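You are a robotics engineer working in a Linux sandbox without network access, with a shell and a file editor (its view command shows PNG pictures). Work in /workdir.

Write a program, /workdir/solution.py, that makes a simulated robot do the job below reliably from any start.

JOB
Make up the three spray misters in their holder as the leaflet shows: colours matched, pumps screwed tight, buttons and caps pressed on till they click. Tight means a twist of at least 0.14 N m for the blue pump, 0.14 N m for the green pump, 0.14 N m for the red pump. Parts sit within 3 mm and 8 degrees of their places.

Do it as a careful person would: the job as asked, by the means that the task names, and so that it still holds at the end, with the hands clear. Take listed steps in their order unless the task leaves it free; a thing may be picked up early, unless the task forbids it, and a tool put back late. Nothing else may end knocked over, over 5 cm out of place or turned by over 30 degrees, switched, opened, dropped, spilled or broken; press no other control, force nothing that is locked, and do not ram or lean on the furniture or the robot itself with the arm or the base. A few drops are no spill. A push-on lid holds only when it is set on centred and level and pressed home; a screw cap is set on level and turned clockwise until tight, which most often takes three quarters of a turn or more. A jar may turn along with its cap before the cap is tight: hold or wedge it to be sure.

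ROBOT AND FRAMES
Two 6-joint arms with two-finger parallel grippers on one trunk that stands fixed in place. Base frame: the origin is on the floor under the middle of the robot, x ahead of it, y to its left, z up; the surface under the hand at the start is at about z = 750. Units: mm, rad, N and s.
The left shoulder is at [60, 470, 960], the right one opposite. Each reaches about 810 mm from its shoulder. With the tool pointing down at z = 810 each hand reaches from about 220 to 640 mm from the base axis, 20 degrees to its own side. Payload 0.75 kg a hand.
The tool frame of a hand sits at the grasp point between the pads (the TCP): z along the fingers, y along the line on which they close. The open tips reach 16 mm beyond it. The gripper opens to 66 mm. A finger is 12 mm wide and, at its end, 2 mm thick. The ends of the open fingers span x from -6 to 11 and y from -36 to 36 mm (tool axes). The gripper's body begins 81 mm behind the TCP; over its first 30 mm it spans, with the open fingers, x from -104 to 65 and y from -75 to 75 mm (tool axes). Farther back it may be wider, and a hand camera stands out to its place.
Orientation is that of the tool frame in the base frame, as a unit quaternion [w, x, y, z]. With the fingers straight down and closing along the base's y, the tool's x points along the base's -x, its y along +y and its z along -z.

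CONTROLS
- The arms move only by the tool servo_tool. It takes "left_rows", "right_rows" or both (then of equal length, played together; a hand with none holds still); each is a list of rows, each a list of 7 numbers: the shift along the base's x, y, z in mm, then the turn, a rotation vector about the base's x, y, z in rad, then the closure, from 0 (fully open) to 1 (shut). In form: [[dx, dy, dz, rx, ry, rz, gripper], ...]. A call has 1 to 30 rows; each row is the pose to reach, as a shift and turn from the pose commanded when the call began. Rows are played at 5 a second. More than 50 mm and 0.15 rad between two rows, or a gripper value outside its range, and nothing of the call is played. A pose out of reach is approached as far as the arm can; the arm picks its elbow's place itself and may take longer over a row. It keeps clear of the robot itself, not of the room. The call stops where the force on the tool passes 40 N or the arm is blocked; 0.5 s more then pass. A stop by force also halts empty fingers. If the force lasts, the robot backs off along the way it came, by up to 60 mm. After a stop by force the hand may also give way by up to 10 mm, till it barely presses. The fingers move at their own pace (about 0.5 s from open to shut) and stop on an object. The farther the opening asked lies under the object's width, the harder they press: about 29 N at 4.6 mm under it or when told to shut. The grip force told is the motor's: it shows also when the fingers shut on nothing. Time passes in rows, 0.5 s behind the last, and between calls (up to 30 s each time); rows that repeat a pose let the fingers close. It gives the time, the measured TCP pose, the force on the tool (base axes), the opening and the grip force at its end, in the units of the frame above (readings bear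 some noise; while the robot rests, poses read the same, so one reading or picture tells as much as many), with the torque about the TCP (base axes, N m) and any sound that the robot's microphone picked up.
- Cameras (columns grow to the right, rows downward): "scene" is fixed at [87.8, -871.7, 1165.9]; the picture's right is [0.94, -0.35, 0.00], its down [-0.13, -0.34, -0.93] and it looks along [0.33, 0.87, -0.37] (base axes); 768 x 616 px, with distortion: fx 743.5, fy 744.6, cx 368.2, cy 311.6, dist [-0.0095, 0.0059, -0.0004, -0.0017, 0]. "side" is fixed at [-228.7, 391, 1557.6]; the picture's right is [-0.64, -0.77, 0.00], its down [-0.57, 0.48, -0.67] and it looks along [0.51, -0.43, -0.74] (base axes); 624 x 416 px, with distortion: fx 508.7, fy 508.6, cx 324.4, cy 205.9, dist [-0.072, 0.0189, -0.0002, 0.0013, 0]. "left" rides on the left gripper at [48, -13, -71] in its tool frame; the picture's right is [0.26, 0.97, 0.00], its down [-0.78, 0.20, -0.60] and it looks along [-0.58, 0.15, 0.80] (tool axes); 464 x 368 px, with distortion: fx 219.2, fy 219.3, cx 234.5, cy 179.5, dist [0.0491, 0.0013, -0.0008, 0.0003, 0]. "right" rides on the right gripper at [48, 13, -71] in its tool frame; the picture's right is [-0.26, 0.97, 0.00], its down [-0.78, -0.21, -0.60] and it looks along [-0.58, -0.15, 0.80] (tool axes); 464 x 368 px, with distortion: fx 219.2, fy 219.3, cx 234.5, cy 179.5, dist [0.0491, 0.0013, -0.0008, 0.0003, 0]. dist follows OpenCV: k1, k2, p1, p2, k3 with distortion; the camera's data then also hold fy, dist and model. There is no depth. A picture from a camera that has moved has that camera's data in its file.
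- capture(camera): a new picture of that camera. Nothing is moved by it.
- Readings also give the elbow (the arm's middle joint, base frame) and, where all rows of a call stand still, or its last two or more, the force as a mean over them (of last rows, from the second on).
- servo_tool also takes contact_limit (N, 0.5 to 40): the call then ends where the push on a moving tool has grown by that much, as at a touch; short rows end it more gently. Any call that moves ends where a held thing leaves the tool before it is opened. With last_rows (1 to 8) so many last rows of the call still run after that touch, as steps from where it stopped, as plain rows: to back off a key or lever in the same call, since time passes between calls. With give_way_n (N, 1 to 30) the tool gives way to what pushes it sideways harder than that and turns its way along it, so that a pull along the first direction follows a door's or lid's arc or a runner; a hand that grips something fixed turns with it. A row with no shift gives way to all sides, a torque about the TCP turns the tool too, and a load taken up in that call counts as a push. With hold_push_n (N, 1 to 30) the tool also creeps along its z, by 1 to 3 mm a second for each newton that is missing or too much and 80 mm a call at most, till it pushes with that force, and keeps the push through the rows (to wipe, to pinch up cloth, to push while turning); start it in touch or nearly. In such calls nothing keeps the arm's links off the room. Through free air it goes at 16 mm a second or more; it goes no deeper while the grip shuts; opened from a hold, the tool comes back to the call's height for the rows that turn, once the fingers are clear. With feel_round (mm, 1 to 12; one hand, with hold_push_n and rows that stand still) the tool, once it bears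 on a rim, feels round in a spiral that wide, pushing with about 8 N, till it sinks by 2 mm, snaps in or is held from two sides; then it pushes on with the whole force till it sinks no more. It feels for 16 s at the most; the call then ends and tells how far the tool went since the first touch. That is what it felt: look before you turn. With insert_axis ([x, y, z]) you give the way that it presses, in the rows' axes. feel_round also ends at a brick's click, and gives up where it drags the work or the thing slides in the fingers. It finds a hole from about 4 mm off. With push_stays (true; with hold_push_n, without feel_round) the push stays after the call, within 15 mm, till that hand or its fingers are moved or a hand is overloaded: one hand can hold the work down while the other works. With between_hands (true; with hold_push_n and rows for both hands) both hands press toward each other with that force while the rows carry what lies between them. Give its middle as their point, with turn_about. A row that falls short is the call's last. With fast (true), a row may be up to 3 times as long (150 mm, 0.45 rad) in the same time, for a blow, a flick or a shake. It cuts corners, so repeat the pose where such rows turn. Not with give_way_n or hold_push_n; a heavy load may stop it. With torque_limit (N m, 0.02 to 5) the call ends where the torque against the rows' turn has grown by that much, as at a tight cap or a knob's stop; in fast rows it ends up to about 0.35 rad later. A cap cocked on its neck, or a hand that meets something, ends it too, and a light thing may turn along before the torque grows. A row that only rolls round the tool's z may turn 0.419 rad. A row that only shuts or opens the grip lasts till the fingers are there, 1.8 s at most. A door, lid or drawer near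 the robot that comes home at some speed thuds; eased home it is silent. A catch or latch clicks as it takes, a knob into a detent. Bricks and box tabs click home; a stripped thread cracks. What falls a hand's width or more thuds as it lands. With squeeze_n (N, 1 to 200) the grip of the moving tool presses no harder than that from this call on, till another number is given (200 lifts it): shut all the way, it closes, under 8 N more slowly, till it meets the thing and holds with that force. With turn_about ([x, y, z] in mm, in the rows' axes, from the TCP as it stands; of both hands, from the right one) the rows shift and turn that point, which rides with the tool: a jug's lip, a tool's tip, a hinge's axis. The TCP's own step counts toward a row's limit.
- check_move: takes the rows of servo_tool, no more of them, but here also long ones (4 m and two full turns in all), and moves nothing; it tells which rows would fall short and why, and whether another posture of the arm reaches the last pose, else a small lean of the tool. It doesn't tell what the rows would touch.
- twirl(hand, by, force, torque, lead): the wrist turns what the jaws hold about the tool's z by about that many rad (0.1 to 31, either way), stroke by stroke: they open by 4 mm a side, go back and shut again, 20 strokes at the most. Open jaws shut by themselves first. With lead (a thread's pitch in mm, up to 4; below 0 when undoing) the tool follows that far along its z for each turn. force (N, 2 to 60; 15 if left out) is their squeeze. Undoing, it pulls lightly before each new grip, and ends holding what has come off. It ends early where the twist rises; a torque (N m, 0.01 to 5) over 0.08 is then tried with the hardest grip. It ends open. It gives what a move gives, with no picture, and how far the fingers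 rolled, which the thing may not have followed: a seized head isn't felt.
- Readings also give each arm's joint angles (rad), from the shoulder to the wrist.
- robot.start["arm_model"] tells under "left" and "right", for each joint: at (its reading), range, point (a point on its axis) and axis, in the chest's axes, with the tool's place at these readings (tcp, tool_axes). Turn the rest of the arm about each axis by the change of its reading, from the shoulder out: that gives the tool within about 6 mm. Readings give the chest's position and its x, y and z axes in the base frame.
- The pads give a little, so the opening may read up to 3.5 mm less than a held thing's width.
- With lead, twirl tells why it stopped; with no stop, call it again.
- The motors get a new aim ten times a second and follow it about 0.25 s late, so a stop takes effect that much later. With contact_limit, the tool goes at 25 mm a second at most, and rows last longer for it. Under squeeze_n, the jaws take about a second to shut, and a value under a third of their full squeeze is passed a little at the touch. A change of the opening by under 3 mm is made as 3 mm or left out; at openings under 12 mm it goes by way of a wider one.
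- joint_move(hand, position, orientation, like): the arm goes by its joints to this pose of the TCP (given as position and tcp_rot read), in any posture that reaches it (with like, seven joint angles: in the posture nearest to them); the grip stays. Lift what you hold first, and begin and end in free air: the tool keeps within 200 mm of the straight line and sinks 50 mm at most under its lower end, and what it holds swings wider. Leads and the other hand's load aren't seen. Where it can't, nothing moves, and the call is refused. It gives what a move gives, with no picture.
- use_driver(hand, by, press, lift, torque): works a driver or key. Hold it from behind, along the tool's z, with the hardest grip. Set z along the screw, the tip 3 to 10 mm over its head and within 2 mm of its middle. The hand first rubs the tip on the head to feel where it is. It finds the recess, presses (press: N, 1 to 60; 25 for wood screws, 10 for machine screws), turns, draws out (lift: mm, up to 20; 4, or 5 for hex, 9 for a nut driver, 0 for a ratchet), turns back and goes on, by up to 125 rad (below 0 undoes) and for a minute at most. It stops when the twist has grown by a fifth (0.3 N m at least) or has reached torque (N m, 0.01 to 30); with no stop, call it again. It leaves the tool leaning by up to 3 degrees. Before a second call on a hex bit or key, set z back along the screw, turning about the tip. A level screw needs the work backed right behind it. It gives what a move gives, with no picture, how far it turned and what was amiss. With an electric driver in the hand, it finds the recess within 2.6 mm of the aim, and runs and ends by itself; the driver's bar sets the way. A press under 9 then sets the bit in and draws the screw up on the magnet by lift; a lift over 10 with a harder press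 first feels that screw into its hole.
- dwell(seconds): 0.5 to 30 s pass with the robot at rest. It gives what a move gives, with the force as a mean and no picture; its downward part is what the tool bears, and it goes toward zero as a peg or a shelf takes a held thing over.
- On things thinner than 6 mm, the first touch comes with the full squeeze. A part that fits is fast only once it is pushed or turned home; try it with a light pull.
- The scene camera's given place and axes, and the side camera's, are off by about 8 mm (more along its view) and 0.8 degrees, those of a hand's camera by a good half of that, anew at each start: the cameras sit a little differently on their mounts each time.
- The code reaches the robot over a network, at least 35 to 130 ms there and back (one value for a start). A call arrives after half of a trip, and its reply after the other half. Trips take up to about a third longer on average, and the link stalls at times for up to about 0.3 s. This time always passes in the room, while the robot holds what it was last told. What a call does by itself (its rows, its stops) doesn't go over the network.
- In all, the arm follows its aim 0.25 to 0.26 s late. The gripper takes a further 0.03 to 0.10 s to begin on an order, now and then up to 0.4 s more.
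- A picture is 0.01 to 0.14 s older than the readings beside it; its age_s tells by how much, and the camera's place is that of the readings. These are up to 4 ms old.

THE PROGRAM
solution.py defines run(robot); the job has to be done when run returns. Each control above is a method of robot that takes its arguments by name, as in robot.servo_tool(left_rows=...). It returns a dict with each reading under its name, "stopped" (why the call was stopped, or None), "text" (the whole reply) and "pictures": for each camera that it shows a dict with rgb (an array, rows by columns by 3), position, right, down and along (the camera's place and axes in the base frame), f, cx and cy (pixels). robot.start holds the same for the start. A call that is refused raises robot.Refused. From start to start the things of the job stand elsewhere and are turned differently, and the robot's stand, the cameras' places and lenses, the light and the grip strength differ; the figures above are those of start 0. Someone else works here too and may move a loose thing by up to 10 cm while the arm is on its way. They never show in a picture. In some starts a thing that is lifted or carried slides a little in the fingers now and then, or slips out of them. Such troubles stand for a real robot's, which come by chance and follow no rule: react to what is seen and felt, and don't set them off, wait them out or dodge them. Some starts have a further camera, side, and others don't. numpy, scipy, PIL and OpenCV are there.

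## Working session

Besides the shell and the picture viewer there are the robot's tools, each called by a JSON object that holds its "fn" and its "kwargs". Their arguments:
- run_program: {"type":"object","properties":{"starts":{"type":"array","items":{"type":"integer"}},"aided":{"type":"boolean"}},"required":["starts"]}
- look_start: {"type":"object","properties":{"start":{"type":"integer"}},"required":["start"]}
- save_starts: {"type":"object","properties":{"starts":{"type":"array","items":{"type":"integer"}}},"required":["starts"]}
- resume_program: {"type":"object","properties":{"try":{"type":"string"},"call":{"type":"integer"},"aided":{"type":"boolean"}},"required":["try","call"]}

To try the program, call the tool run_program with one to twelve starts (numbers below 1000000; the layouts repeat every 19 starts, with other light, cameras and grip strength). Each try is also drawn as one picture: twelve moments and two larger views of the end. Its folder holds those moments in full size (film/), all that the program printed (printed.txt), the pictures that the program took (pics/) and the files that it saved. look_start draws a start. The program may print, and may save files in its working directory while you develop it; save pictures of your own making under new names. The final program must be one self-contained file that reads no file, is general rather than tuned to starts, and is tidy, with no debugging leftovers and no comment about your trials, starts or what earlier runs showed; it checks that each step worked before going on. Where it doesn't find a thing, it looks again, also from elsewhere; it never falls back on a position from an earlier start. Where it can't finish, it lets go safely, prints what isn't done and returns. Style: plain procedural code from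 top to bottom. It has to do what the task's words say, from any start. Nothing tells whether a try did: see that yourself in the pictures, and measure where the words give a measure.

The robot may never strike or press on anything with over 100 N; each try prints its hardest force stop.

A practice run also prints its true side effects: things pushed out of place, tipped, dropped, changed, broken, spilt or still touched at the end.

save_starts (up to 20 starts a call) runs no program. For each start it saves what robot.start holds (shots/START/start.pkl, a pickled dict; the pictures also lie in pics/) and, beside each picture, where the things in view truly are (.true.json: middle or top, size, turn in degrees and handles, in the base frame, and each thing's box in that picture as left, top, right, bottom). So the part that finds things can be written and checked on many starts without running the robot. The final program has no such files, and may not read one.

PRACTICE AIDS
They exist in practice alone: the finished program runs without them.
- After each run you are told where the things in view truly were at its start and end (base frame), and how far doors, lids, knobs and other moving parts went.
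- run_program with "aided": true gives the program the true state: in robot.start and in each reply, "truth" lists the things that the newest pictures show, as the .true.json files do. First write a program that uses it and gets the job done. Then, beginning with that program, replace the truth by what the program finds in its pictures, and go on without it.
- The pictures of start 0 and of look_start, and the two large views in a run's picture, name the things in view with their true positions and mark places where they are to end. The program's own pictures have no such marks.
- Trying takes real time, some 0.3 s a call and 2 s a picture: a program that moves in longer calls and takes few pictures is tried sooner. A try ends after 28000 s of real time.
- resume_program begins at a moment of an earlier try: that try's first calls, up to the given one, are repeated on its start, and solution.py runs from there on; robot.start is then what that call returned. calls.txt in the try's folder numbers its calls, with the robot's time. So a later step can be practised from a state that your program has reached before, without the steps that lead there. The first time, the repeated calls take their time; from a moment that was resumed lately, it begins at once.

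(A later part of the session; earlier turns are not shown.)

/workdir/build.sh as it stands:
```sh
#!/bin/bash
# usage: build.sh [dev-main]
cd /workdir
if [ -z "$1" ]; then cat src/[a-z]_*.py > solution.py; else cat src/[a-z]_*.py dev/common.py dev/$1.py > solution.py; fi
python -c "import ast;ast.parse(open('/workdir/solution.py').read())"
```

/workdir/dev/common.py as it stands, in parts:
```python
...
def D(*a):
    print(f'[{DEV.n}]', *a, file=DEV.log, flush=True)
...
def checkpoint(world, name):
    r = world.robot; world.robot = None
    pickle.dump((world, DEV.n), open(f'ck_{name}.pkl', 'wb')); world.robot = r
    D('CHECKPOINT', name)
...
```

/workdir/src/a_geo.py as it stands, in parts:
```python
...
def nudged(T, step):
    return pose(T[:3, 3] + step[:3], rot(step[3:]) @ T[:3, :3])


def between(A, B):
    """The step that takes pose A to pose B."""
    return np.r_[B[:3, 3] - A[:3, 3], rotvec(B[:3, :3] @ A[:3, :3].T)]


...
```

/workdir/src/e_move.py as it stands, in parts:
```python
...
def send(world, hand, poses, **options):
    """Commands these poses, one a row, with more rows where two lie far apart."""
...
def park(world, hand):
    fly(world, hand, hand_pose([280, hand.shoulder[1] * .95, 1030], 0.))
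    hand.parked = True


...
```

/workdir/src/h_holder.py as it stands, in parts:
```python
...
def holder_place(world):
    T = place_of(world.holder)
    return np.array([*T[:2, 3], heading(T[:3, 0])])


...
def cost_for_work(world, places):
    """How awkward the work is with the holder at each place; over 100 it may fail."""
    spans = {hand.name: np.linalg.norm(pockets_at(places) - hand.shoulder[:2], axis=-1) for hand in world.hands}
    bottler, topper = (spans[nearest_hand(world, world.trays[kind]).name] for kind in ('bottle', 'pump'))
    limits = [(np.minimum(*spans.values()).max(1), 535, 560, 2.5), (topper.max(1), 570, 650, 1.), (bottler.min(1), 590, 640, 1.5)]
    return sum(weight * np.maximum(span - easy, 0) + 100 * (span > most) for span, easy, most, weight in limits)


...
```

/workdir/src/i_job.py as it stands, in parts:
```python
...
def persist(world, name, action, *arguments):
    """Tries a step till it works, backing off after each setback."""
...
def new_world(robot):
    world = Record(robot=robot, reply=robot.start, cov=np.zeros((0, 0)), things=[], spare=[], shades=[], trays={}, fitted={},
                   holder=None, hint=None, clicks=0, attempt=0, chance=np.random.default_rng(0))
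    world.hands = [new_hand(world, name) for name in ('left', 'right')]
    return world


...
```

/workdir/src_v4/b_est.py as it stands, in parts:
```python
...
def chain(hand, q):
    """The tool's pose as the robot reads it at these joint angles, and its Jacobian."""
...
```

View /workdir/v/a.png

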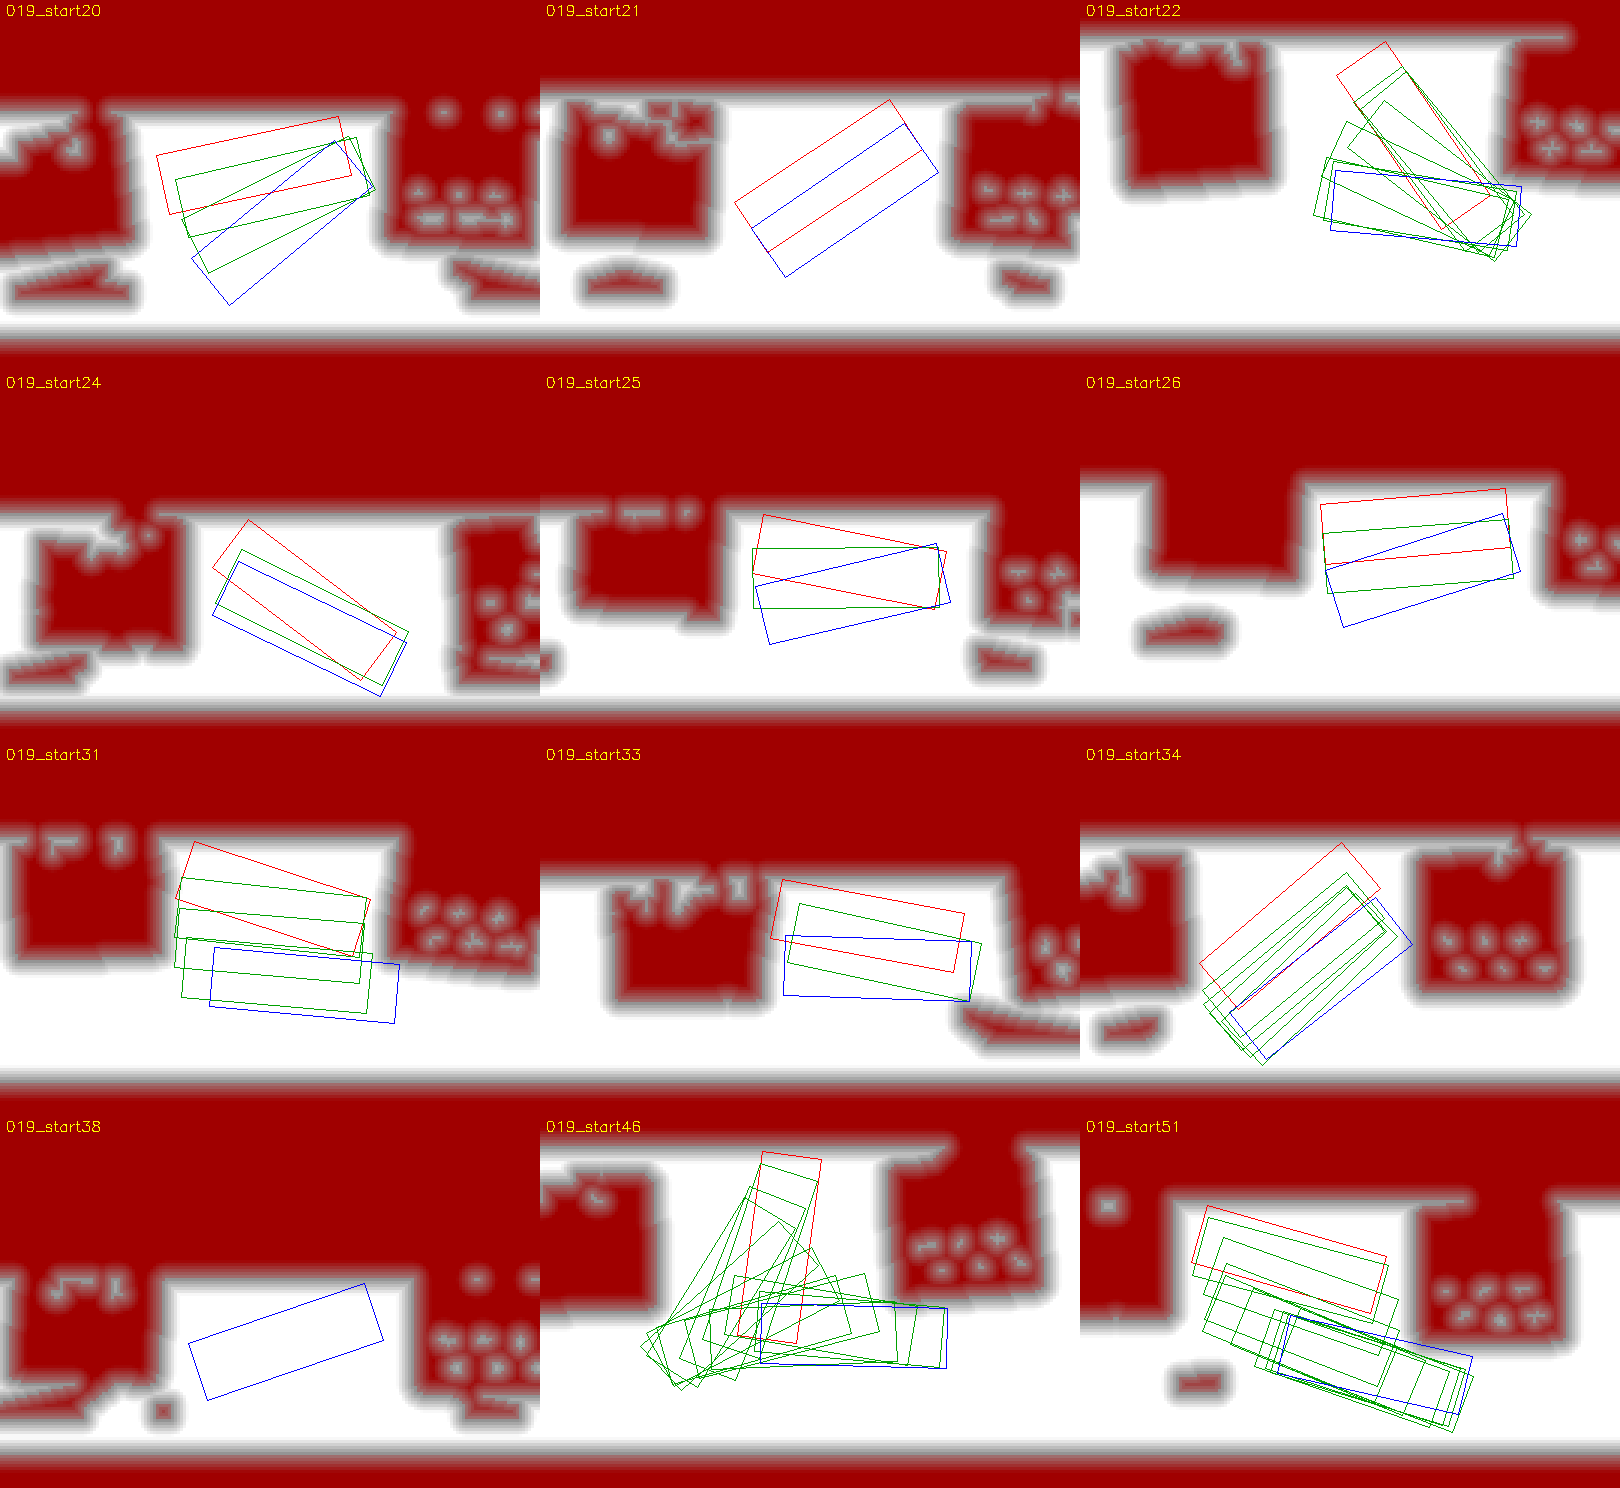

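```bash
cd /workdir; cat > dev/m20.py <<'EOF'

def main(robot):
    world = new_world(robot)
    persist(world, 'survey', take_stock); checkpoint(world, 'survey')
    persist(world, 'holder', shift_holder)
    D('FINAL', cost_for_work(world, holder_place(world)[None]))
    hand = world.hands[0]
    park(world, hand)
    D('lead', between(chain(hand, hand.q)[0], hand.sent))
    hand.span += 100
    try:
        send(world, hand, [nudged(hand.sent, np.array([400., 0, 0, 0, 0, 0]))])
    except Setback as e:
        D('SHORT', e, world.reply['text'])
    hand.span -= 100
    D('lead', between(chain(hand, hand.q)[0], hand.sent))
    park(world, hand)
    D('lead', between(chain(hand, hand.q)[0], hand.sent))
EOF
./build.sh m20
```

```text
(no output)
```

{"fn": "run_program", "kwargs": {"starts": [22,34,46,51], "aided": true}}

```text
start 22: the simulator could not run this start; take another

start 34: the simulator could not run this start; take another

start 46: the simulator could not run this start; take another

start 51: the program ran to its end; ended at 351 s after 227 calls; force stops 2, the hardest at 40 N; side effects: none; picture: runs/020_start51/film.png
truly, at the start (base frame, mm): bottle holder middle [474.0, 96.0, 767.0], turned -105.0 degrees; blue bottle middle [533.0, 335.0, 814.0], turned -82.0 degrees; blue neck ring middle [434.0, 412.0, 758.0], turned -90.0 degrees; dip tube middle [525.0, -174.0, 818.0], turned -88.0 degrees; green bottle middle [534.0, 487.0, 814.0], turned -96.0 degrees; green neck ring middle [433.0, 342.0, 758.0], turned -90.0 degrees; dip tube middle [527.0, -234.0, 818.0], turned -88.0 degrees; red bottle middle [534.0, 411.0, 814.0], turned -87.0 degrees; red neck ring middle [434.0, 482.0, 758.0], turned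 -90.0 degrees; dip tube middle [529.0, -294.0, 818.0], turned -88.0 degrees; blue pump middle [469.0, -166.0, 772.0], turned -88.0 degrees; spray button middle [421.0, -168.0, 761.0], turned -88.0 degrees; dust cap middle [378.0, -191.0, 769.0], turned -88.0 degrees; green pump middle [474.0, -306.0, 772.0], turned -88.0 degrees; spray button middle [423.0, -228.0, 761.0], turned -88.0 degrees; dust cap middle [380.0, -251.0, 769.0], turned -88.0 degrees
truly, at the end (base frame, mm): bottle holder middle [299.0, -50.0, 771.0], turned -49.0 degrees; blue bottle middle [533.0, 335.0, 814.0], turned -82.0 degrees; blue neck ring middle [434.0, 412.0, 758.0], turned -90.0 degrees; dip tube middle [527.0, -175.0, 818.0], turned -89.0 degrees; green bottle middle [534.0, 487.0, 814.0], turned -96.0 degrees; green neck ring middle [433.0, 342.0, 758.0], turned -90.0 degrees; dip tube middle [529.0, -235.0, 818.0], turned -88.0 degrees; red bottle middle [534.0, 411.0, 814.0], turned -87.0 degrees; red neck ring middle [434.0, 482.0, 758.0], turned -90.0 degrees; dip tube middle [530.0, -295.0, 818.0], turned -88.0 degrees; blue pump middle [471.0, -167.0, 772.0], turned -88.0 degrees; spray button middle [423.0, -168.0, 761.0], turned -88.0 degrees; dust cap middle [389.0, -197.0, 769.0], turned -88.0 degrees; green pump middle [476.0, -307.0, 772.0], turned -88.0 degrees; spray button middle [425.0, -228.0, 761.0], turned -88.0 degrees; dust cap middle [382.0, -252.0, 769.0], turned -88.0 degrees
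holder: stopped in row 6 (left hand): the arm was blocked (hand on something outside); the commanded pose is now the measured one
holder: stopped in row 7 (left hand): the force on the tool passed its limit at 40 N (the readings are from after the stop); the commanded pose is now the measured one
holder: stopped in row 2 (right hand): the force on the tool passed its limit at 40 N (the readings are from after the stop); the commanded pose is now the measured one
calls 227 real 951
```

```bash
cd /workdir; ls runs | tail -5; ls runs/020_start22 2>/dev/null | head; free -m; grep -v -e "  step" -e CHECKP runs/020_start51/log.txt | awk -F'[][]' '$2>=22' | cut -c1-190 | head -120
```

```text
019_start51
020_start22
020_start34
020_start46
020_start51
ck_survey.pkl
log.txt
o0025.jpg
o0029.jpg
o0049.jpg
o0051.jpg
o0055.jpg
pics
printed.txt
solution.py
               total        used        free      shared  buff/cache   available
Mem:            3984         331        3687          13         178        3653
Swap:              0           0           0
[22] FOUND hol[476,97]12/0 pumG[475,-310]8/0 pumB[471,-167]12/0 pumR[473,-238]6/0 tub[527,-175]4/0 but[422,-168]4/0 but[424,-229]5/0 but[425,-290]6/0 cap[381,-314]4/0 cap[379,-252]2/0 cap[37
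[22] DRAG left [  0.    5.    8.6 -27. ] 533 [624.7]
[24] look l [481.9  92.2 849.9] hol:0.74 
[28] look l [483.1  93.5 815. ] hol:0.71 
[36] HOOKED [ 476.4   96.9 -106. ] to [ 456.5   97.5 -106. ] ([474.0, 96.0, 767.0], -105.0, 0, [750.0, 784.0])
[36]    haul 0.2 [-0.2  0.1 -0.2 -0.1 -0.3 -0.2] [ 1.4 -1.2  2.2] [ 1.6 -0.9 -2.1]
[37]    haul 5.5 [-5.4  4.3 -7.9  0.1 -0.1  0.2] [12.6 -9.7  0.6] [-3.  -5.1  5.9]
[38]    haul 10.9 [-10.8   7.6  -5.7   0.5   0.4   1.1] [10.5 -5.2 -4.5] [ -7.5 -12.4  11.5]
[39]    haul 17.4 [-17.3   8.1  -2.9   0.6   0.2   0.4] [13.8 -7.  -4.4] [-11.2 -19.9  14.4]
[40]    haul 23.8 [-23.7   5.1   0.4   0.3   0.2  -0. ] [13.3 -5.8 -4. ] [-15.3 -24.2  14. ]
[41]    haul 30.1 [-30.    2.7   2.9  -0.   -0.5   0.2] [11.6 -2.1 -2.4] [-18.6 -26.   11. ]
[44] STOPPED servo_tool stopped in row 6 (left hand): the arm was blocked (hand on something outside); the commanded pose is now the measured one | t: 64.2 stops so far: 1 stopped in row 6 (
[44] SETBACK holder stopped in row 6 (left hand): the arm was blocked (hand on something outside); the commanded pose is now the measured one
[46] DRAG left [  0.    5.   32.3 -51. ] 496 [582.5]
[48] look l [455.6  96.1 826.4] hol:0.09 
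[49] STOPPED servo_tool stopped in row 7 (left hand): the force on the tool passed its limit at 40 N (the readings are from after the stop); the commanded pose is now the measured one | t: 8
[49] SETBACK holder stopped in row 7 (left hand): the force on the tool passed its limit at 40 N (the readings are from after the stop); the commanded pose is now the measured one
[51] DRAG left [  0.    5.   32.3 -51. ] 496 [582.5]
[53] look l [462.1  92.7 858.8] hol:0.30 
[55] look l [435.7 119.  967.9] hol:0.97 
[55] DRAG left [-100.     5.   -39.1  -30.2] 463 [548.6]
[57] look l [483.5 203.4 859.5] hol:0.77 botB:1.00 
[62] look l [485.5 201.2 811.4] hol:0.61 
[68] HOOKED [ 448.7  108.9 -107.4] to [422.   72.9 -99.9] ([443.0, 111.0, 767.0], -107.0, 0, [750.0, 784.0])
[68]    haul 0.2 [-1.5  1.3 -0.2  0.4  0.2  0.1] [-5.1  3.1  1.5] [  3.1  -2.3 -11.6]
[69]    haul 9.7 [-6.2 -7.5 -0.3 -0.1  0.2 -0.4] [-3.   1.9  0.9] [  1.8  -1.8 -11.2]
[70]    haul 15.7 [-10.8 -11.5  -3.4   0.   -0.1   0.6] [ 5.9 -3.   1.3] [-1.7 -3.6 -7.7]
[71]    haul 17.1 [-13.8 -10.3  -4.1   0.3   0.    0.8] [10.5 -3.4 -4.5] [ -6.7 -10.7  -3.5]
[72]    haul 20.8 [-18.4 -10.7  -2.1   0.3   0.1   1. ] [11.  -1.4 -4.3] [ -8.3 -18.2  -1.4]
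[73]    haul 22.8 [-20.  -11.9  -1.2   0.5   0.4   1. ] [ 3.5  5.3 -2.8] [-11.2 -27.   -0.3]
[74]    haul 27.3 [-22.  -16.3   0.1   0.5   0.    0.3] [ 1.1 10.3  2.2] [-13.9 -32.7  -0.4]
[75]    haul 32.9 [-23.8 -22.7   2.1  -0.   -0.4   0.1] [ 4.1  5.8 -1.5] [-18.3 -34.9  -2.4]
[76]    haul 38.6 [-26.7 -28.    3.4  -0.3  -0.4   0.5] [5.1 8.5 2.1] [-23.6 -35.5  -5.8]
[77]    haul 39.2 [-27.  -28.6   3.6  -0.1  -0.9   0.9] [13.1  5.9  3.6] [-32.7 -39.   -9.3]
[78]    haul 46.2 [-32.5 -32.9   4.   -0.7  -0.8   0.4] [13.3  5.7  5.1] [-36.9 -38.5 -13. ]
[79]    haul 74.2 [-53.4 -51.5   4.1   0.    0.2  -2.2] [3.5 7.4 7.8] [-25.6 -24.2 -17.1]
[83] look l [437.  152.1 947.1] hol:0.21 botB:0.98 
[83] HOLDER [ 414.8   68.6 -103.4] 0.974169741697417 ([410.0, 71.0, 767.0], -103.0, 0, [750.0, 784.0])
[83] DRAG left [  0.    5.   -0.  -57.7] 239 [318.9]
[85] look l [418.6  65.7 852.7] hol:0.74 pumB:1.00 
[89] look l [421.9  65.  818.1] hol:0.68 
[96] HOOKED [ 415.3   68.9 -103.2] to [ 366.2   80.2 -103.4] ([410.0, 71.0, 767.0], -103.0, 0, [750.0, 784.0])
[96]    haul 1.0 [-0.7  1.3 -0.1  0.5  0.4 -0.2] [-2.   2.2  2.3] [  1.4   0.3 -13.1]
[97]    haul 5.9 [-4.8  5.7 -8.   0.1 -0.   0.3] [10.4 -9.8 -0.8] [-4.2 -3.2 -4.9]
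[98]    haul 11.3 [-9.4  9.4 -4.7  0.4  0.1  1. ] [11.4 -9.1 -4.3] [-10.1  -9.1  -0.1]
[99]    haul 17.8 [-15.9  10.4  -1.1   0.4   0.1   0.3] [12.2 -7.2 -4.5] [-14.9 -14.4   1. ]
[100]    haul 23.8 [-22.   10.1   1.7   0.2  -0.1   0.2] [12.1 -4.1 -2.9] [-20.  -17.8  -0.8]
[101]    haul 29.2 [-27.7   9.7   3.5  -0.1  -0.5   0.6] [12.9 -4.1 -0.1] [-25.2 -19.2  -4.2]
[102]    haul 35.4 [-34.1   9.8   4.5  -0.5  -0.5   0.3] [12.8 -3.5  1.4] [-29.3 -19.5  -8.6]
[103]    haul 40.8 [-39.4  10.4   4.7  -0.6  -0.6   0.3] [14.9 -3.4  3.2] [-34.  -18.8 -13.1]
[104]    haul 46.9 [-45.6  11.3   5.   -0.6  -0.5   0.4] [16.6 -4.7  5.2] [-37.7 -17.7 -17.7]
[105]    haul 52.2 [-50.8  12.1   4.9  -0.5  -0.5   0.4] [16.1 -3.4  9.2] [-42.2 -15.9 -22.3]
[106]    haul 58.9 [-57.4  13.2   5.   -0.4  -0.7  -0.1] [18.9 -4.7 11.6] [-45.1 -13.8 -26.8]
[110] look l [368.8  83.6 941.6] hol:0.95 tub:0.65 
[110] HOLDER [ 363.2   82.9 -101.4] 0.9849624060150376 ([358.0, 85.0, 767.0], -101.0, 0, [750.0, 784.0])
[110] DRAG right [100.    5.  148.1 -43.1] 183 [264.8]
[113] look r [346.3 -12.6 843.4] hol:0.84 
[117] look r [349.9 -13.6 810. ] hol:0.74 
[122] HOOKED [ 362.9   82.3 -101.5] to [ 336.3   50.2 -109.3] ([358.0, 85.0, 767.0], -101.0, 0, [750.0, 784.0])
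[122]    haul -0.7 [ 0.6  0.4  0.3 -0.6  0.3  0.7] [-4.2 -8.   1.1] [ 3.8  4.2 -0.1]
[123]    haul 6.3 [-3.9 -5.5 -6.9 -0.2  0.  -0.1] [ 5.   9.1 -0.8] [0.  4.9 7. ]
[124]    haul 15.5 [-11.3 -10.9  -3.5  -0.6   0.2  -0.2] [ 6.9 10.  -4.2] [-2.3  6.7 10.7]
[125]    haul 23.9 [-19.6 -13.7   1.4   0.4  -0.   -0.1] [ 7.6 10.4 -3.3] [-4.1  6.2  9.1]
[126]    haul 31.0 [-26.3 -16.4   3.4   0.7  -0.4   0.1] [ 9.  12.2 -2. ] [-5.9  3.8  5.3]
[127]    haul 39.3 [-33.5 -20.5   4.8   0.6  -0.5   0.2] [ 9.3 10.7 -1.5] [-6.5  1.4  0.2]
[128]    haul 45.7 [-38.4 -24.7   5.2   0.6  -0.5  -0.3] [ 9.4 13.   2.3] [-9.  -1.4 -5.2]
[129]    haul 52.5 [-44.  -28.6   5.6   0.8  -0.3  -0.2] [11.1 13.8  3.6] [-11.4  -4.  -10.8]
[130]    haul 57.3 [-47.8 -31.7   5.7   0.8  -0.5   0. ] [11.8 15.4  8. ] [-15.5  -7.4 -16.5]
[131]    haul 63.8 [-52.9 -35.7   5.9   0.8  -0.6  -0.1] [12.5 15.3 11.9] [-18.7  -9.6 -22.3]
[132]    haul 63.8 [-53.  -35.7   5.8   0.8  -0.6  -0. ] [13.  14.1 17.8] [-22.4 -12.2 -28.1]
[133]    haul 63.9 [-53.  -35.7   5.8   0.8  -0.6  -0. ] [14.3 15.1 22.6] [-26.  -14.8 -33.8]
[134]    haul 64.3 [-53.4 -35.7   5.5   0.7  -0.5  -0. ] [14.1 12.2 25.4] [-29.2 -17.4 -39.2]
[138] look r [297.1 -54.4 939. ] hol:0.19 cap:0.86 but:1.00 pumB:0.98 
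[138] HOLDER [ 307.6   11.8 -114.3] 0.956953642384106 ([304.0, 14.0, 767.0], -114.0, 0, [750.0, 784.0])
[138] DRAG left [-100.     5.   -73.2  -21.8] 73 [71.8]
[141] look l [353.1 102.2 855.7] hol:0.80 but:0.68 pumB:1.00 
[145] look l [355.3  99.3 817.3] hol:0.65 
[153] HOOKED [ 308.   12. -114.] to [ 294.7    2.8 -110.3] ([304.0, 14.0, 767.0], -114.0, 0, [750.0, 784.0])
[153]    haul 0.0 [-0.1  0.1  0.  -0.4 -0.3 -0.2] [-0.6 -0.8  1.9] [  0.2   2.4 -14.9]
[154]    haul 8.3 [-7.9 -2.6 -1.5 -0.1 -0.1  0.1] [-0.6 -0.4  0.5] [ -1.2   1.3 -13.3]
[155]    haul 11.9 [-11.3  -3.7  -2.2   0.3  -0.3   0.8] [ 5.2 -4.2  0.9] [ -6.8  -1.5 -11. ]
[156]    haul 14.5 [-14.3  -3.   -1.6   0.2  -0.2   0.6] [10.  -6.8 -1. ] [-12.8  -6.3  -9.4]
[157]    haul 17.1 [-17.1  -3.2  -1.2   0.1   0.    0.3] [ 8.  -3.  -1.3] [-18.6 -11.6  -8.2]
[158]    haul 24.8 [-23.8  -7.1   0.3   0.5  -0.2   0.3] [ 9.1 -0.5  0.2] [-20.3 -13.8  -8.5]
[159]    haul 30.6 [-29.4  -8.7  -0.    0.4   0.2   0.9] [7.9 1.7 0.4] [-23.6 -17.2  -8.4]
[160]    haul 30.8 [-29.7  -8.6   0.1   0.3   0.1   0.9] [10.7  2.8  3.5] [-29.6 -21.7  -8.5]
[161]    haul 46.0 [-42.2 -18.4   0.8  -0.   -0.1  -1. ] [7.9 2.7 3.3] [-23.3 -16.5  -9.3]
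[165] look l [322.   83.  941.3] hol:0.84 but:0.82 cap:0.81 tub:0.65 
[165] HOLDER [ 291.9   16.  -111.3] 0.8865248226950354 ([287.0, 19.0, 767.0], -111.0, 0, [750.0, 784.0])
[165] DRAG right [100.    5.  160.9  40.2] 109 [68.6]
[168] look r [254.7 -77.6 848.2] hol:0.92 
[172] look r [261.7 -75.7 812.5] hol:0.60 
[180] HOOKED [ 291.9   16.1 -111.5] to [ 290.3  -31.4 -106.7] ([287.0, 19.0, 767.0], -111.0, 0, [750.0, 784.0])
[180]    haul 0.1 [ 0.  -0.1  0.2  0.4 -0.5 -0.3] [1.4 1.5 2.1] [ 0.8  1.4 -7. ]
[181]    haul 11.2 [ -0.5 -11.4  -6.6  -0.8   0.1   0.2] [ 1.3  4.3 -0.6] [ 3.   2.9 -0.1]
[182]    haul 17.5 [ -0.5 -17.8  -3.8  -0.1   0.4   0.9] [ 4.  10.8 -5.9] [ 6.7 -0.2  3.9]
[183]    haul 25.6 [  2.1 -25.5   1.5   0.4   0.2  -0. ] [ 2.   9.2 -6.3] [ 8.6 -1.9  2.4]
[184]    haul 31.0 [  3.6 -30.8   3.4   0.5  -0.2  -0.1] [ 2.  12.8 -3. ] [10.2 -6.4 -1.2]
[185]    haul 38.7 [  5.8 -38.3   3.5   0.4  -0.1   0.4] [ 1.2 13.6  0.6] [10.1 -8.8 -4.7]
[186]    haul 44.3 [  6.6 -43.8   3.8   1.   -0.4   0.3] [ 2.  14.8  2.6] [ 10.4 -13.3  -8.7]
[187]    haul 50.6 [  6.8 -50.2   3.6   0.8  -0.4   0.3] [ 1.8 15.6  5.2] [ 11.3 -17.  -12.2]
[188]    haul 56.2 [  7.7 -55.6   3.7   0.3  -0.1   0. ] [ 0.9 17.7  7.4] [ 12.  -21.6 -15.7]
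[189]    haul 62.6 [  8.5 -62.    3.9   0.6  -0.4   0.3] [ 0.4 17.8 13.7] [ 12.5 -25.2 -19.4]
[190]    haul 64.4 [  8.4 -63.9   3.9   0.8  -0.3   1. ] [-0.7 19.1 15.1] [ 13.8 -31.1 -23.1]
[191]    haul 64.7 [  8.4 -64.1   3.7   0.9  -0.3   0.6] [-2.8 22.  19.7] [ 15.3 -36.9 -26.6]
[192]    haul 65.0 [  8.4 -64.4   3.6   0.9  -0.3   0.5] [-1.7 24.7 25.9] [ 16.6 -42.3 -30. ]
[193]    haul 65.1 [  8.4 -64.6   3.7   0.8  -0.3   0.5] [-3.8 24.6 27.7] [ 17.9 -47.7 -33.4]
[194] STOPPED servo_tool stopped in row 2 (right hand): the force on the tool passed its limit at 40 N (the readings are from after the stop); the commanded pose is now the measured one | t:
[194] SETBACK holder stopped in row 2 (right hand): the force on the tool passed its limit at 40 N (the readings are from after the stop); the commanded pose is now the measured one
[196] DRAG right [100.    5.  100.   37.7] 54 [24.6]
[198] look r [ 268.5 -125.4  853.3] hol:0.86 cap:0.86 but:0.92 
[202] look r [ 263.7 -124.5  818.4] hol:0.63 cap:0.83 but:0.25 
[209] HOOKED [ 290.5  -30.5 -109.3] to [ 300.5  -36.5 -101.7] ([287.0, -27.0, 767.0], -108.0, 0, [750.0, 784.0])
[209]    haul -0.5 [-0.9 -1.1  0.3 -0.2 -0.3 -0.1] [-1.  -1.4  1.5] [-1.1  1.4 -2.8]
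[210]    haul 6.7 [ 5.2 -5.4 -1.7 -0.1  0.2  0.1] [-1.7 -4.2  2.2] [ 2.7  3.8 -1. ]
[211]    haul 11.6 [11.  -3.8 -0.9 -0.2  0.3  0.5] [-6.5 -6.   3.7] [ 7.6  2.1 -0. ]
[212]    haul 12.0 [11.3 -4.1 -0.9 -0.2  0.6  1. ] [-10.4  -6.6   5.1] [16.9 -0.9  0.9]
[213]    haul 13.7 [13.  -4.2 -0.2 -0.4  0.3  0.8] [-13.4  -5.9   8.5] [24.8 -4.3  1.3]
[214]    haul 17.1 [16.4 -4.8  0.4 -0.1  0.1  1.1] [-17.3  -7.2  15.9] [30.8 -7.8  0.9]
[215]    haul 44.9 [ 42.7 -14.    2.6   1.1  -0.8  -2. ] [-6.9 -2.1  2.5] [13.3 -3.7 -1.9]
```

```bash
cd /workdir; grep -v -e "  step" -e CHECKP runs/020_start51/log.txt | awk -F'[][]' '$2>=215' | cut -c1-250 | head -40; tail -32 runs/020_start51/log.txt | cut -c1-200 | grep -v -e '^left' -e '^right'; for s in 22 34 46; do echo == $s; grep -v -e "  step" -e CHECKP -e haul runs/020_start$s/log.txt | tail -8 | cut -c1-200; cat runs/020_start$s/printed.txt | tail -3; done
```

```text
[215]    haul 44.9 [ 42.7 -14.    2.6   1.1  -0.8  -2. ] [-6.9 -2.1  2.5] [13.3 -3.7 -1.9]
[219] TRUTH bottle holder [287. -27. 767.] 0 -> [306. -69. 851.] 34
[219] look r [ 304.6 -140.9  933.5] hol:0.13 cap:0.00 but:0.26 cap:0.00 but:0.00 
[221] look r [288.  -73.  957.6] hol:0.06 cap:0.01 but:0.00 pumB:0.00 
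[223] TRUTH bottle holder [282. -11. 867.] 42 -> [299. -50. 771.] 7
[223] look r [318.2 -71.6 967.7] hol:0.04 
[223] HOLDER [300.6 -50.6 -49.1] 0.6022727272727273 ([299.0, -50.0, 771.0], -49.0, 7, [737.0, 805.0])
[223] FINAL [0.]
[224] lead [ -1.8   3.4 -17.8   0.    0.   -0. ]
[225] TEXT servo_tool t: 346.6 left hand out of reach, approached as far as the arm can: row 7 (row 7: the arm is stretched; short by 5.0 mm and 0.0 rad) stops so far: 3, the hardest at 40 N
[226] SHORT the arm has fallen short t: 347.6
left_position: [589.7, 452.7, 1036.2]
left_elbow: [330.0, 462.1, 1104.1]
right_position: [311.4, -58.7, 966.5]
[226] lead [-0.  -0.1  8.4 -0.  -0.  -0. ]
[227] lead [-0.5 -0.4  2.8 -0.  -0.  -0. ]
[215]    haul 44.9 [ 42.7 -14.    2.6   1.1  -0.8  -2. ] [-6.9 -2.1  2.5] [13.3 -3.7 -1.9]
[219] TRUTH bottle holder [287. -27. 767.] 0 -> [306. -69. 851.] 34
[219] look r [ 304.6 -140.9  933.5] hol:0.13 cap:0.00 but:0.26 cap:0.00 but:0.00 
[221] look r [288.  -73.  957.6] hol:0.06 cap:0.01 but:0.00 pumB:0.00 
[223] TRUTH bottle holder [282. -11. 867.] 42 -> [299. -50. 771.] 7
[223] look r [318.2 -71.6 967.7] hol:0.04 
[223] HOLDER [300.6 -50.6 -49.1] 0.6022727272727273 ([299.0, -50.0, 771.0], -49.0, 7, [737.0, 805.0])
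[223] FINAL [0.]
[224] lead [ -1.8   3.4 -17.8   0.    0.   -0. ]
[225] TEXT servo_tool t: 346.6 left hand out of reach, approached as far as the arm can: row 7 (row 7: the arm is stretched; short by 5.0 mm and 0.0 rad) stops so far: 3, the hardest at 40 N
[226] SHORT the arm has fallen short t: 347.6
chest position: [-0.0, 0.0, 960.0]
chest axes: [[1.0, 0.0, 0.0], [0.0, 1.0, 0.0], [0.0, 0.0, 1.0]]
stops so far: 3, the hardest at 40 N
[226] lead [-0.  -0.1  8.4 -0.  -0.  -0. ]
[227] lead [-0.5 -0.4  2.8 -0.  -0.  -0. ]
== 22
[29] look r [ 407.4 -159.2  813.5] hol:0.70 
[36] HOOKED [ 490.6 -108.7   34.3] to [ 453.6 -141.6   37.5] ([486.0, -103.0, 767.0], 35.0, 0, [750.0, 784.0])
[49] look r [ 369.6 -206.2  942.1] hol:0.98 cap:0.79 but:1.00 cap:0.57 but:1.00 pumB:1.00 
[49] HOLDER [ 445.6 -147.8   37.6] 0.9974489795918368 ([439.0, -145.0, 767.0], 38.0, 0, [750.0, 784.0])
[49] DRAG right [-100.     5.  -126.8  -21.8] 560 [597.1]
[51] look r [ 365.2 -203.5  854. ] hol:0.93 cap:0.79 but:1.00 
[55] look r [ 365.5 -203.   817.9] hol:0.64 but:0.75 pumB:0.65 
[63] HOOKED [ 445.7 -147.5   37.5] to [ 438.5 -162.8   40.9] ([439.0, -145.0, 767.0], 38.0, 0, [750.0, 784.0])
== 34
[28] look l [411.9  90.3 816.7] hol:0.67 
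[34] HOOKED [413.   97.6 130.9] to [368.1  75.9 130.6] ([407.0, 94.0, 767.0], 131.0, 0, [750.0, 784.0])
[45] STOPPED servo_tool stopped in row 2 (left hand): the arm was blocked (hand on something outside); the commanded pose is now the measured one | t: 62.4 stops so far: 1 stopped in row 2 (left hand)
[45] SETBACK holder stopped in row 2 (left hand): the arm was blocked (hand on something outside); the commanded pose is now the measured one
[47] DRAG left [ 0.   5.  32.3 61. ] 358 [444.1]
[49] look l [360.   64.4 858.8] hol:0.86 pumB:1.00 
[53] look l [385.   77.2 819.4] hol:0.83 
[62] HOOKED [389.4  82.5 133. ] to [319.   66.5 130. ] ([390.0, 81.0, 767.0], 133.0, 0, [750.0, 784.0])
holder: stopped in row 2 (left hand): the arm was blocked (hand on something outside); the commanded pose is now the measured one
== 46
[28] look l [400.3  63.6 817.1] hol:0.73 
[36] HOOKED [497.7  47.9  -7.8] to [472.2  77.6 -17.2] ([489.0, 45.0, 767.0], -8.0, 0, [750.0, 784.0])
[49] look l [380.9 117.  947.3] hol:0.99 but:0.74 cap:0.89 
[49] HOLDER [480.2  79.2 -17.8] 0.9948453608247423 ([474.0, 77.0, 767.0], -18.0, 0, [750.0, 784.0])
[49] DRAG left [-100.     5.  -160.9   40.2] 600 [687.8]
[51] look l [388.9 113.4 855.5] hol:0.97 but:0.88 
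[56] look l [388.1 112.6 809.2] hol:0.60 
[62] HOOKED [480.1  79.3 -17.8] to [442.2 107.9 -22.3] ([474.0, 77.0, 767.0], -18.0, 0, [750.0, 784.0])
```

View /workdir/runs/020_start51/film.png

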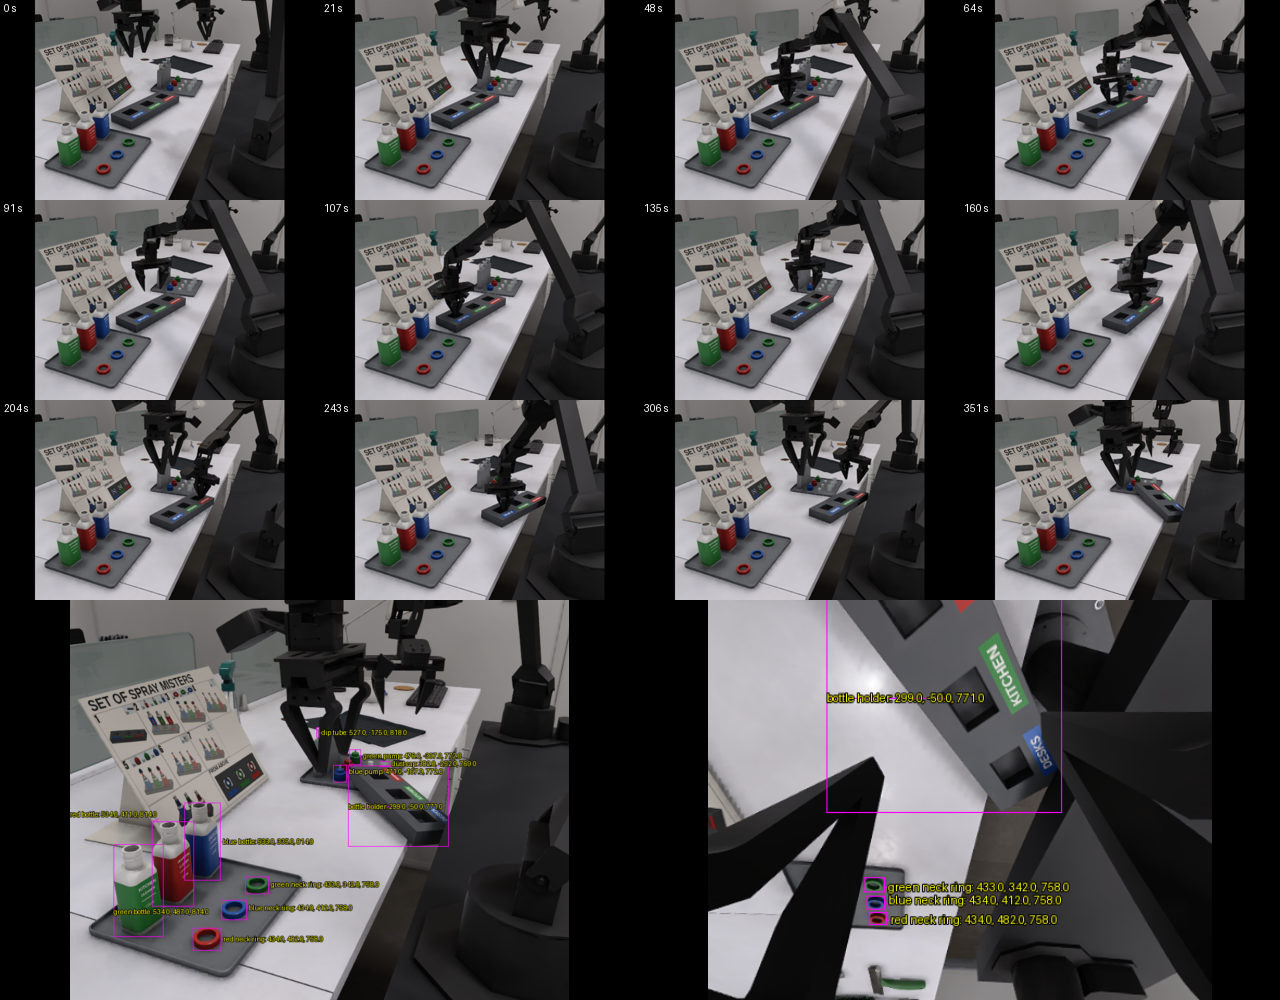

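```bash
cd /workdir; for s in 22 34 46 51; do echo == $s; tail -2 runs/020_start$s/log.txt | cut -c1-160; stat -c '%y %n' runs/020_start$s/log.txt runs/020_start$s/ck_survey.pkl runs/020_start$s/solution.py; ls --time-style=full-iso -l runs/020_start$s/pics | tail -1; done; dmesg 2>/dev/null | tail -5; cat /sys/fs/cgroup/memory.events 2>/dev/null
```

```text
== 22
[66]    haul 23.8 [ -4.4 -23.4   1.9   0.7  -0.3   0.1] [ 5.9  8.4 -5. ] [ 5.8 -6.2  1.7]
[67]    haul 27.3 [ -3.8 -27.    2.9   0.8  -0.5   0.4] [ 4.  10.5 -1.4] [  5.1 -12.7  -1.3]
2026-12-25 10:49:07.849261778 +0000 runs/020_start22/log.txt
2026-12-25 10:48:06.564955498 +0000 runs/020_start22/ck_survey.pkl
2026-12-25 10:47:18.929067626 +0000 runs/020_start22/solution.py
-rw-r--r-- 1 agent agent 202575 1970-01-01 00:00:00.000000000 +0000 066_right.png
== 34
[70]    haul 35.8 [-34.8  -8.4   4.9  -0.6  -0.8   0.6] [13.6 -0.4  4.6] [-42.4 -23.4  -3. ]
[71]    haul 37.6 [-36.5  -8.8   5.3  -0.6  -0.6   0.7] [12.4  1.9  2.4] [-50.4 -23.7  -8.1]
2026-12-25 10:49:07.849261778 +0000 runs/020_start34/log.txt
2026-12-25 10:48:00.920992941 +0000 runs/020_start34/ck_survey.pkl
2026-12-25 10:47:19.295716738 +0000 runs/020_start34/solution.py
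-rw-r--r-- 1 agent agent 172220 1970-01-01 00:00:00.000000000 +0000 064_left.png
== 46
[68]    haul 44.3 [-28.8  33.7   5.6  -0.7  -0.7   0.3] [ 13.  -10.    5.6] [-12.7   2.2  -9.7]
[69]    haul 48.9 [-32.2  36.8   5.9  -0.9  -0.8   0.1] [ 14.5 -12.3   9.4] [-16.7   6.3 -15.3]
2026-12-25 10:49:07.849261778 +0000 runs/020_start46/log.txt
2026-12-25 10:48:03.349012778 +0000 runs/020_start46/ck_survey.pkl
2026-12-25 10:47:17.501505135 +0000 runs/020_start46/solution.py
-rw-r--r-- 1 agent agent 212149 1970-01-01 00:00:00.000000000 +0000 069_left.png
== 51
[226] lead [-0.  -0.1  8.4 -0.  -0.  -0. ]
[227] lead [-0.5 -0.4  2.8 -0.  -0.  -0. ]
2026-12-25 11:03:08.597297239 +0000 runs/020_start51/log.txt
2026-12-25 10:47:58.332822670 +0000 runs/020_start51/ck_survey.pkl
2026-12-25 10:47:17.257869681 +0000 runs/020_start51/solution.py
-rw-r--r-- 1 agent agent 258602 1970-01-01 00:00:00.000000000 +0000 259_right.png
```

```bash
cd /workdir; grep -v -e CHECKP runs/019_start24/log.txt | awk -F'[][]' '$2>=1005 && $2<=1050' | cut -c1-150; echo; grep -v -e CHECKP runs/019_start51/log.txt | awk -F'[][]' '$2>=572 && $2<=600' | cut -c1-150
```

```text
[1005] TWISTS [26. 45.]
[1008] look r [ 267.2 -142.2  915.1] pumR:0.84 botR:1.00 rinR:0.78 hol:0.98 
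[1008] SCREW right 0.26 0.8444444444444444 [  0.4  -0.1 106.2] ([321.0, -60.0, 886.0], -44.0, 0, [868.0, 905.0]) [ 315.5  -56.  -122.3]
[1008] plan but 2 right [-5.  8.]
[1011] look r [ 329.6 -491.7  826.6] but:1.00 cap:0.68 but:0.94 
[1012]    step [  6.4  -1.5 -50.5] drop 8.0 went 11.2 behind 0.0 F [-2.8  0.9  2.8]
[1013]    step [  5.2  -0.3 -39.3] drop 8.0 went 8.8 behind 0.0 F [-3.2  1.1  2.8]
[1014]    step [  2.5   0.2 -30.5] drop 8.0 went 8.8 behind 0.0 F [-3.2  0.3  3.2]
[1015] look r [ 336.1 -493.8  797.3] but:1.00 cap:0.59 but:0.97 
[1016]    step [ -0.1  -0.  -21.3] drop 6.4 went 5.4 behind 0.1 F [-1.3  0.9  2.6]
[1017]    step [ -2.   -0.5 -15.9] drop 4.8 went 4.0 behind 0.1 F [0.  0.2 2.3]
[1018]    step [ -3.7  -0.6 -11.9] drop 3.6 went 2.5 behind 0.6 F [ 1.6 -0.2  2.7]
[1019]    step [-2.1 -0.8 -9.4] drop 2.8 went 3.3 behind 0.0 F [ 1.8 -0.6  3.6]
[1020]    step [ 0.2  0.2 -6. ] drop 1.8 went 1.2 behind 0.3 F [ 0.8 -1.5  3.4]
[1021] look r [ 335.3 -493.7  780.8] but:0.91 cap:0.55 cap:0.94 but:0.79 
[1022]    step [ 0.3  0.1 -4.8] drop 1.8 went 1.6 behind 0.2 F [ 1.4 -1.   2.9]
[1023]    step [ 0.1  0.1 -3.2] drop 1.8 went 1.6 behind 0.2 F [ 0.6 -0.2  3.7]
[1024]    step [ 0.4 -0.2 -1.6] drop 1.6 went 2.1 behind 0.0 F [ 0.  -0.6  2.1]
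[1025] STOPPED servo_tool stopped in row 1 (right hand): the force on the tool passed its limit at 40 N (the readings are from after the stop); the co
[1025] SETBACK blue button stopped in row 1 (right hand): the force on the tool passed its limit at 40 N (the readings are from after the stop); the c
[1027] plan but 2 right [7.7 8. ]
[1029] look r [ 331.1 -435.2  819.5] but:1.00 cap:0.59 cap:0.94 but:0.94 but:0.94 
[1030]    step [  1.6   2.3 -43.9] drop 8.0 went 8.1 behind 0.0 F [ 1.2 -1.   2.9]
[1031]    step [  1.1  -0.6 -35.7] drop 8.0 went 8.3 behind 0.0 F [0.7 0.7 3.1]
[1032]    step [  0.7   0.3 -27.5] drop 8.0 went 8.4 behind 0.0 F [ 0.4 -0.2  2.6]
[1033] look r [ 332.2 -433.1  794.8] but:1.00 cap:0.72 cap:0.86 but:0.94 but:0.85 
[1034]    step [  0.4   0.3 -19.1] drop 5.7 went 6.1 behind 0.0 F [0.9 0.8 2.7]
[1035]    step [ -0.4   0.3 -13. ] drop 3.9 went 3.9 behind 0.0 F [1.  0.2 2.9]
[1036]    step [ 0.  -0.5 -9.1] drop 2.7 went 3.4 behind 0.0 F [0.4 0.5 2.4]
[1037] look r [ 331.8 -432.3  781.4] but:0.88 cap:0.67 cap:0.87 but:0.81 but:0.84 
[1038]    step [ 0.6 -0.4 -5.6] drop 1.8 went 1.2 behind 0.3 F [-0.3  0.4  2.2]
[1039]    step [ 0.2  0.4 -4.4] drop 1.8 went 2.2 behind 0.0 F [0.3 0.3 2.5]
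[1040]    step [ 0.2 -0.4 -2.2] drop 1.8 went 1.1 behind 0.5 F [0.1 0.1 3.3]
[1041]    step [ 0.5 -0.3 -1.2] drop 1.2 went 2.5 behind 0.0 F [-2.3  0.6  3.1]
[1042] gap 13.3
[1043] look r [ 333.4 -433.   774.4] but:1.00 cap:0.77 but:0.71 cap:0.87 but:0.71 gap 13.3 held p=[ 2.2 -0.   7.5] ax=[-8.8  0. ]
[1045] look r [ 332.1 -435.1  797.4] but:0.77 cap:0.72 but:0.91 cap:0.88 but:0.97 gap 13.1 held p=[ 2.2 -0.   7.3] ax=[-8.7 -0. ]
[1047] look r [372.1  25.6 938. ] but:0.93 pumB:0.83 botB:0.93 rinB:0.72 hol:0.88 gap 13.0 held p=[2.3 0.1 7.4] ax=[-8.7  0. ]
[1047]    bias but [-1.3  0.9  2.1] 1 0
[1048] look r [372.1  25.6 937.9] but:0.86 pumB:0.83 botB:0.96 rinB:0.69 hol:0.88 gap 13.0 held p=[2.4 0.2 7.4] ax=[-8.8  0.1]
[1048]    bias but [-1.4  0.9  2.1] 1 0
[1049]    step [  1.4  -0.5 -20.7] drop 3.8 went -0.2 behind 3.2 F [3.7 6.5 1.2]
[1050]    step [  0.3  -0.6 -20.8] drop 3.8 went 1.2 behind 5.3 F [3.4 5.6 2.1]

[573] look r [ 529.2 -178.1  920.5] tub:0.93 pumB:0.83 
[574]    step [  2.3   5.  -37.7] drop 8.0 went 8.5 behind 0.0 F [-0.2  0.2  1.1]
[575]    step [  1.6   0.6 -29.2] drop 8.0 went 12.4 behind 0.0 F [4.4 2.4 0.8]
[576] look r [ 528.8 -173.1  899.4] tub:0.94 pumB:1.00 
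[577]    step [ -0.    0.4 -16.3] drop 4.9 went 2.4 behind 1.7 F [3.1 1.9 1.4]
[578]    step [ -1.    0.3 -13.8] drop 4.1 went 4.9 behind 0.3 F [2.6 0.4 1.3]
[579]    step [-0.4  0.3 -8.9] drop 2.7 went 3.7 behind 0.0 F [3.  2.5 2.2]
[580] look r [ 528.5 -173.   888.3] tub:0.92 pumB:0.89 
[581]    step [ 0.2  0.2 -5.1] drop 1.8 went 0.8 behind 0.7 F [1.5 2.  2.6]
[582]    step [-0.1  0.1 -4.3] drop 1.8 went 0.6 behind 1.7 F [2.9 1.4 1.5]
[583]    step [-0.5  0.  -3.7] drop 1.8 went 2.4 behind 0.8 F [2.8 2.5 1.5]
[584]    step [-0.2 -0.2 -1.3] drop 1.3 went 2.3 behind 0.0 F [3.6 2.3 1.1]
[585] gap 21.1
[586] STOPPED servo_tool stopped in row 3 (right hand): the held thing left the tool; the commanded pose is now the measured one | t: 666.0 stopped in
[586] SETBACK red tube stopped in row 3 (right hand): the held thing left the tool; the commanded pose is now the measured one
[589] look r [ 301.3  -76.4 1018.5] tub:0.94 hol:0.89 botR:0.98 rinR:0.94 gap 17.3 held p=[-2.3 -0.1 -0.2] ax=[-1.3  0.2]
[589]    bias tub [-0.5  1.   1. ] 2 0
[590]    step [  -4.4    3.6 -137.1] drop 6.0 went 6.2 behind 0.0 F [5.3 7.3 1.8]
[591]    step [  -1.2    1.1 -130.9] drop 5.1 went 3.9 behind 0.4 F [3.8 7.4 2. ]
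[592]    step [  -0.3   -1.6 -127. ] drop 3.9 went 3.4 behind 0.3 F [2.7 6.7 1.2]
[593] look r [ 295.3  -83.1 1004.8] tub:0.86 hol:0.91 botR:0.99 rinR:0.92 gap 17.3 held p=[-2.4 -0.2 -0.1] ax=[-1.   0.3]
[593]    bias tub [-0.5  0.8  1.3] 1 0
[594]    step [  -1.2    1.2 -123.3] drop 2.8 went 3.1 behind 0.0 F [4.  6.9 1.6]
[595]    step [   0.5    1.2 -120.1] drop 1.8 went 0.8 behind 0.7 F [3.6 6.2 1. ]
[596]    step [   0.7   -0.7 -119.3] drop 1.8 went 1.0 behind 1.2 F [3.1 5.4 1.6]
[597]    step [  -0.7   -0.9 -118.2] drop 1.8 went 0.6 behind 2.2 F [3.6 6.1 1. ]
[598] look r [293.3 -82.7 999.2] tub:0.87 hol:0.88 botR:0.99 rinR:0.88 gap 17.3 held p=[-2.5 -0.2  0.1] ax=[-0.8  0.4]
[598]    bias tub [-0.4  0.3  0.5] 2 0
[599]    step [  -1.5   -0.4 -117.5] drop 1.8 went 3.7 behind 0.0 F [3.1 6.9 1.6]
[599] GATE tub 113.8 miss [   0.4    0.3 -113.8] bias [-0.4  0.3  0.5]
[600] look r [292.7 -84.  995.5] tub:0.88 hol:0.91 botR:0.99 rinR:0.88 gap 17.3 held p=[-2.6 -0.2  0.2] ax=[-0.6  0.4]
[600]    bias tub [-0.   0.9  0.7] 1 0
```

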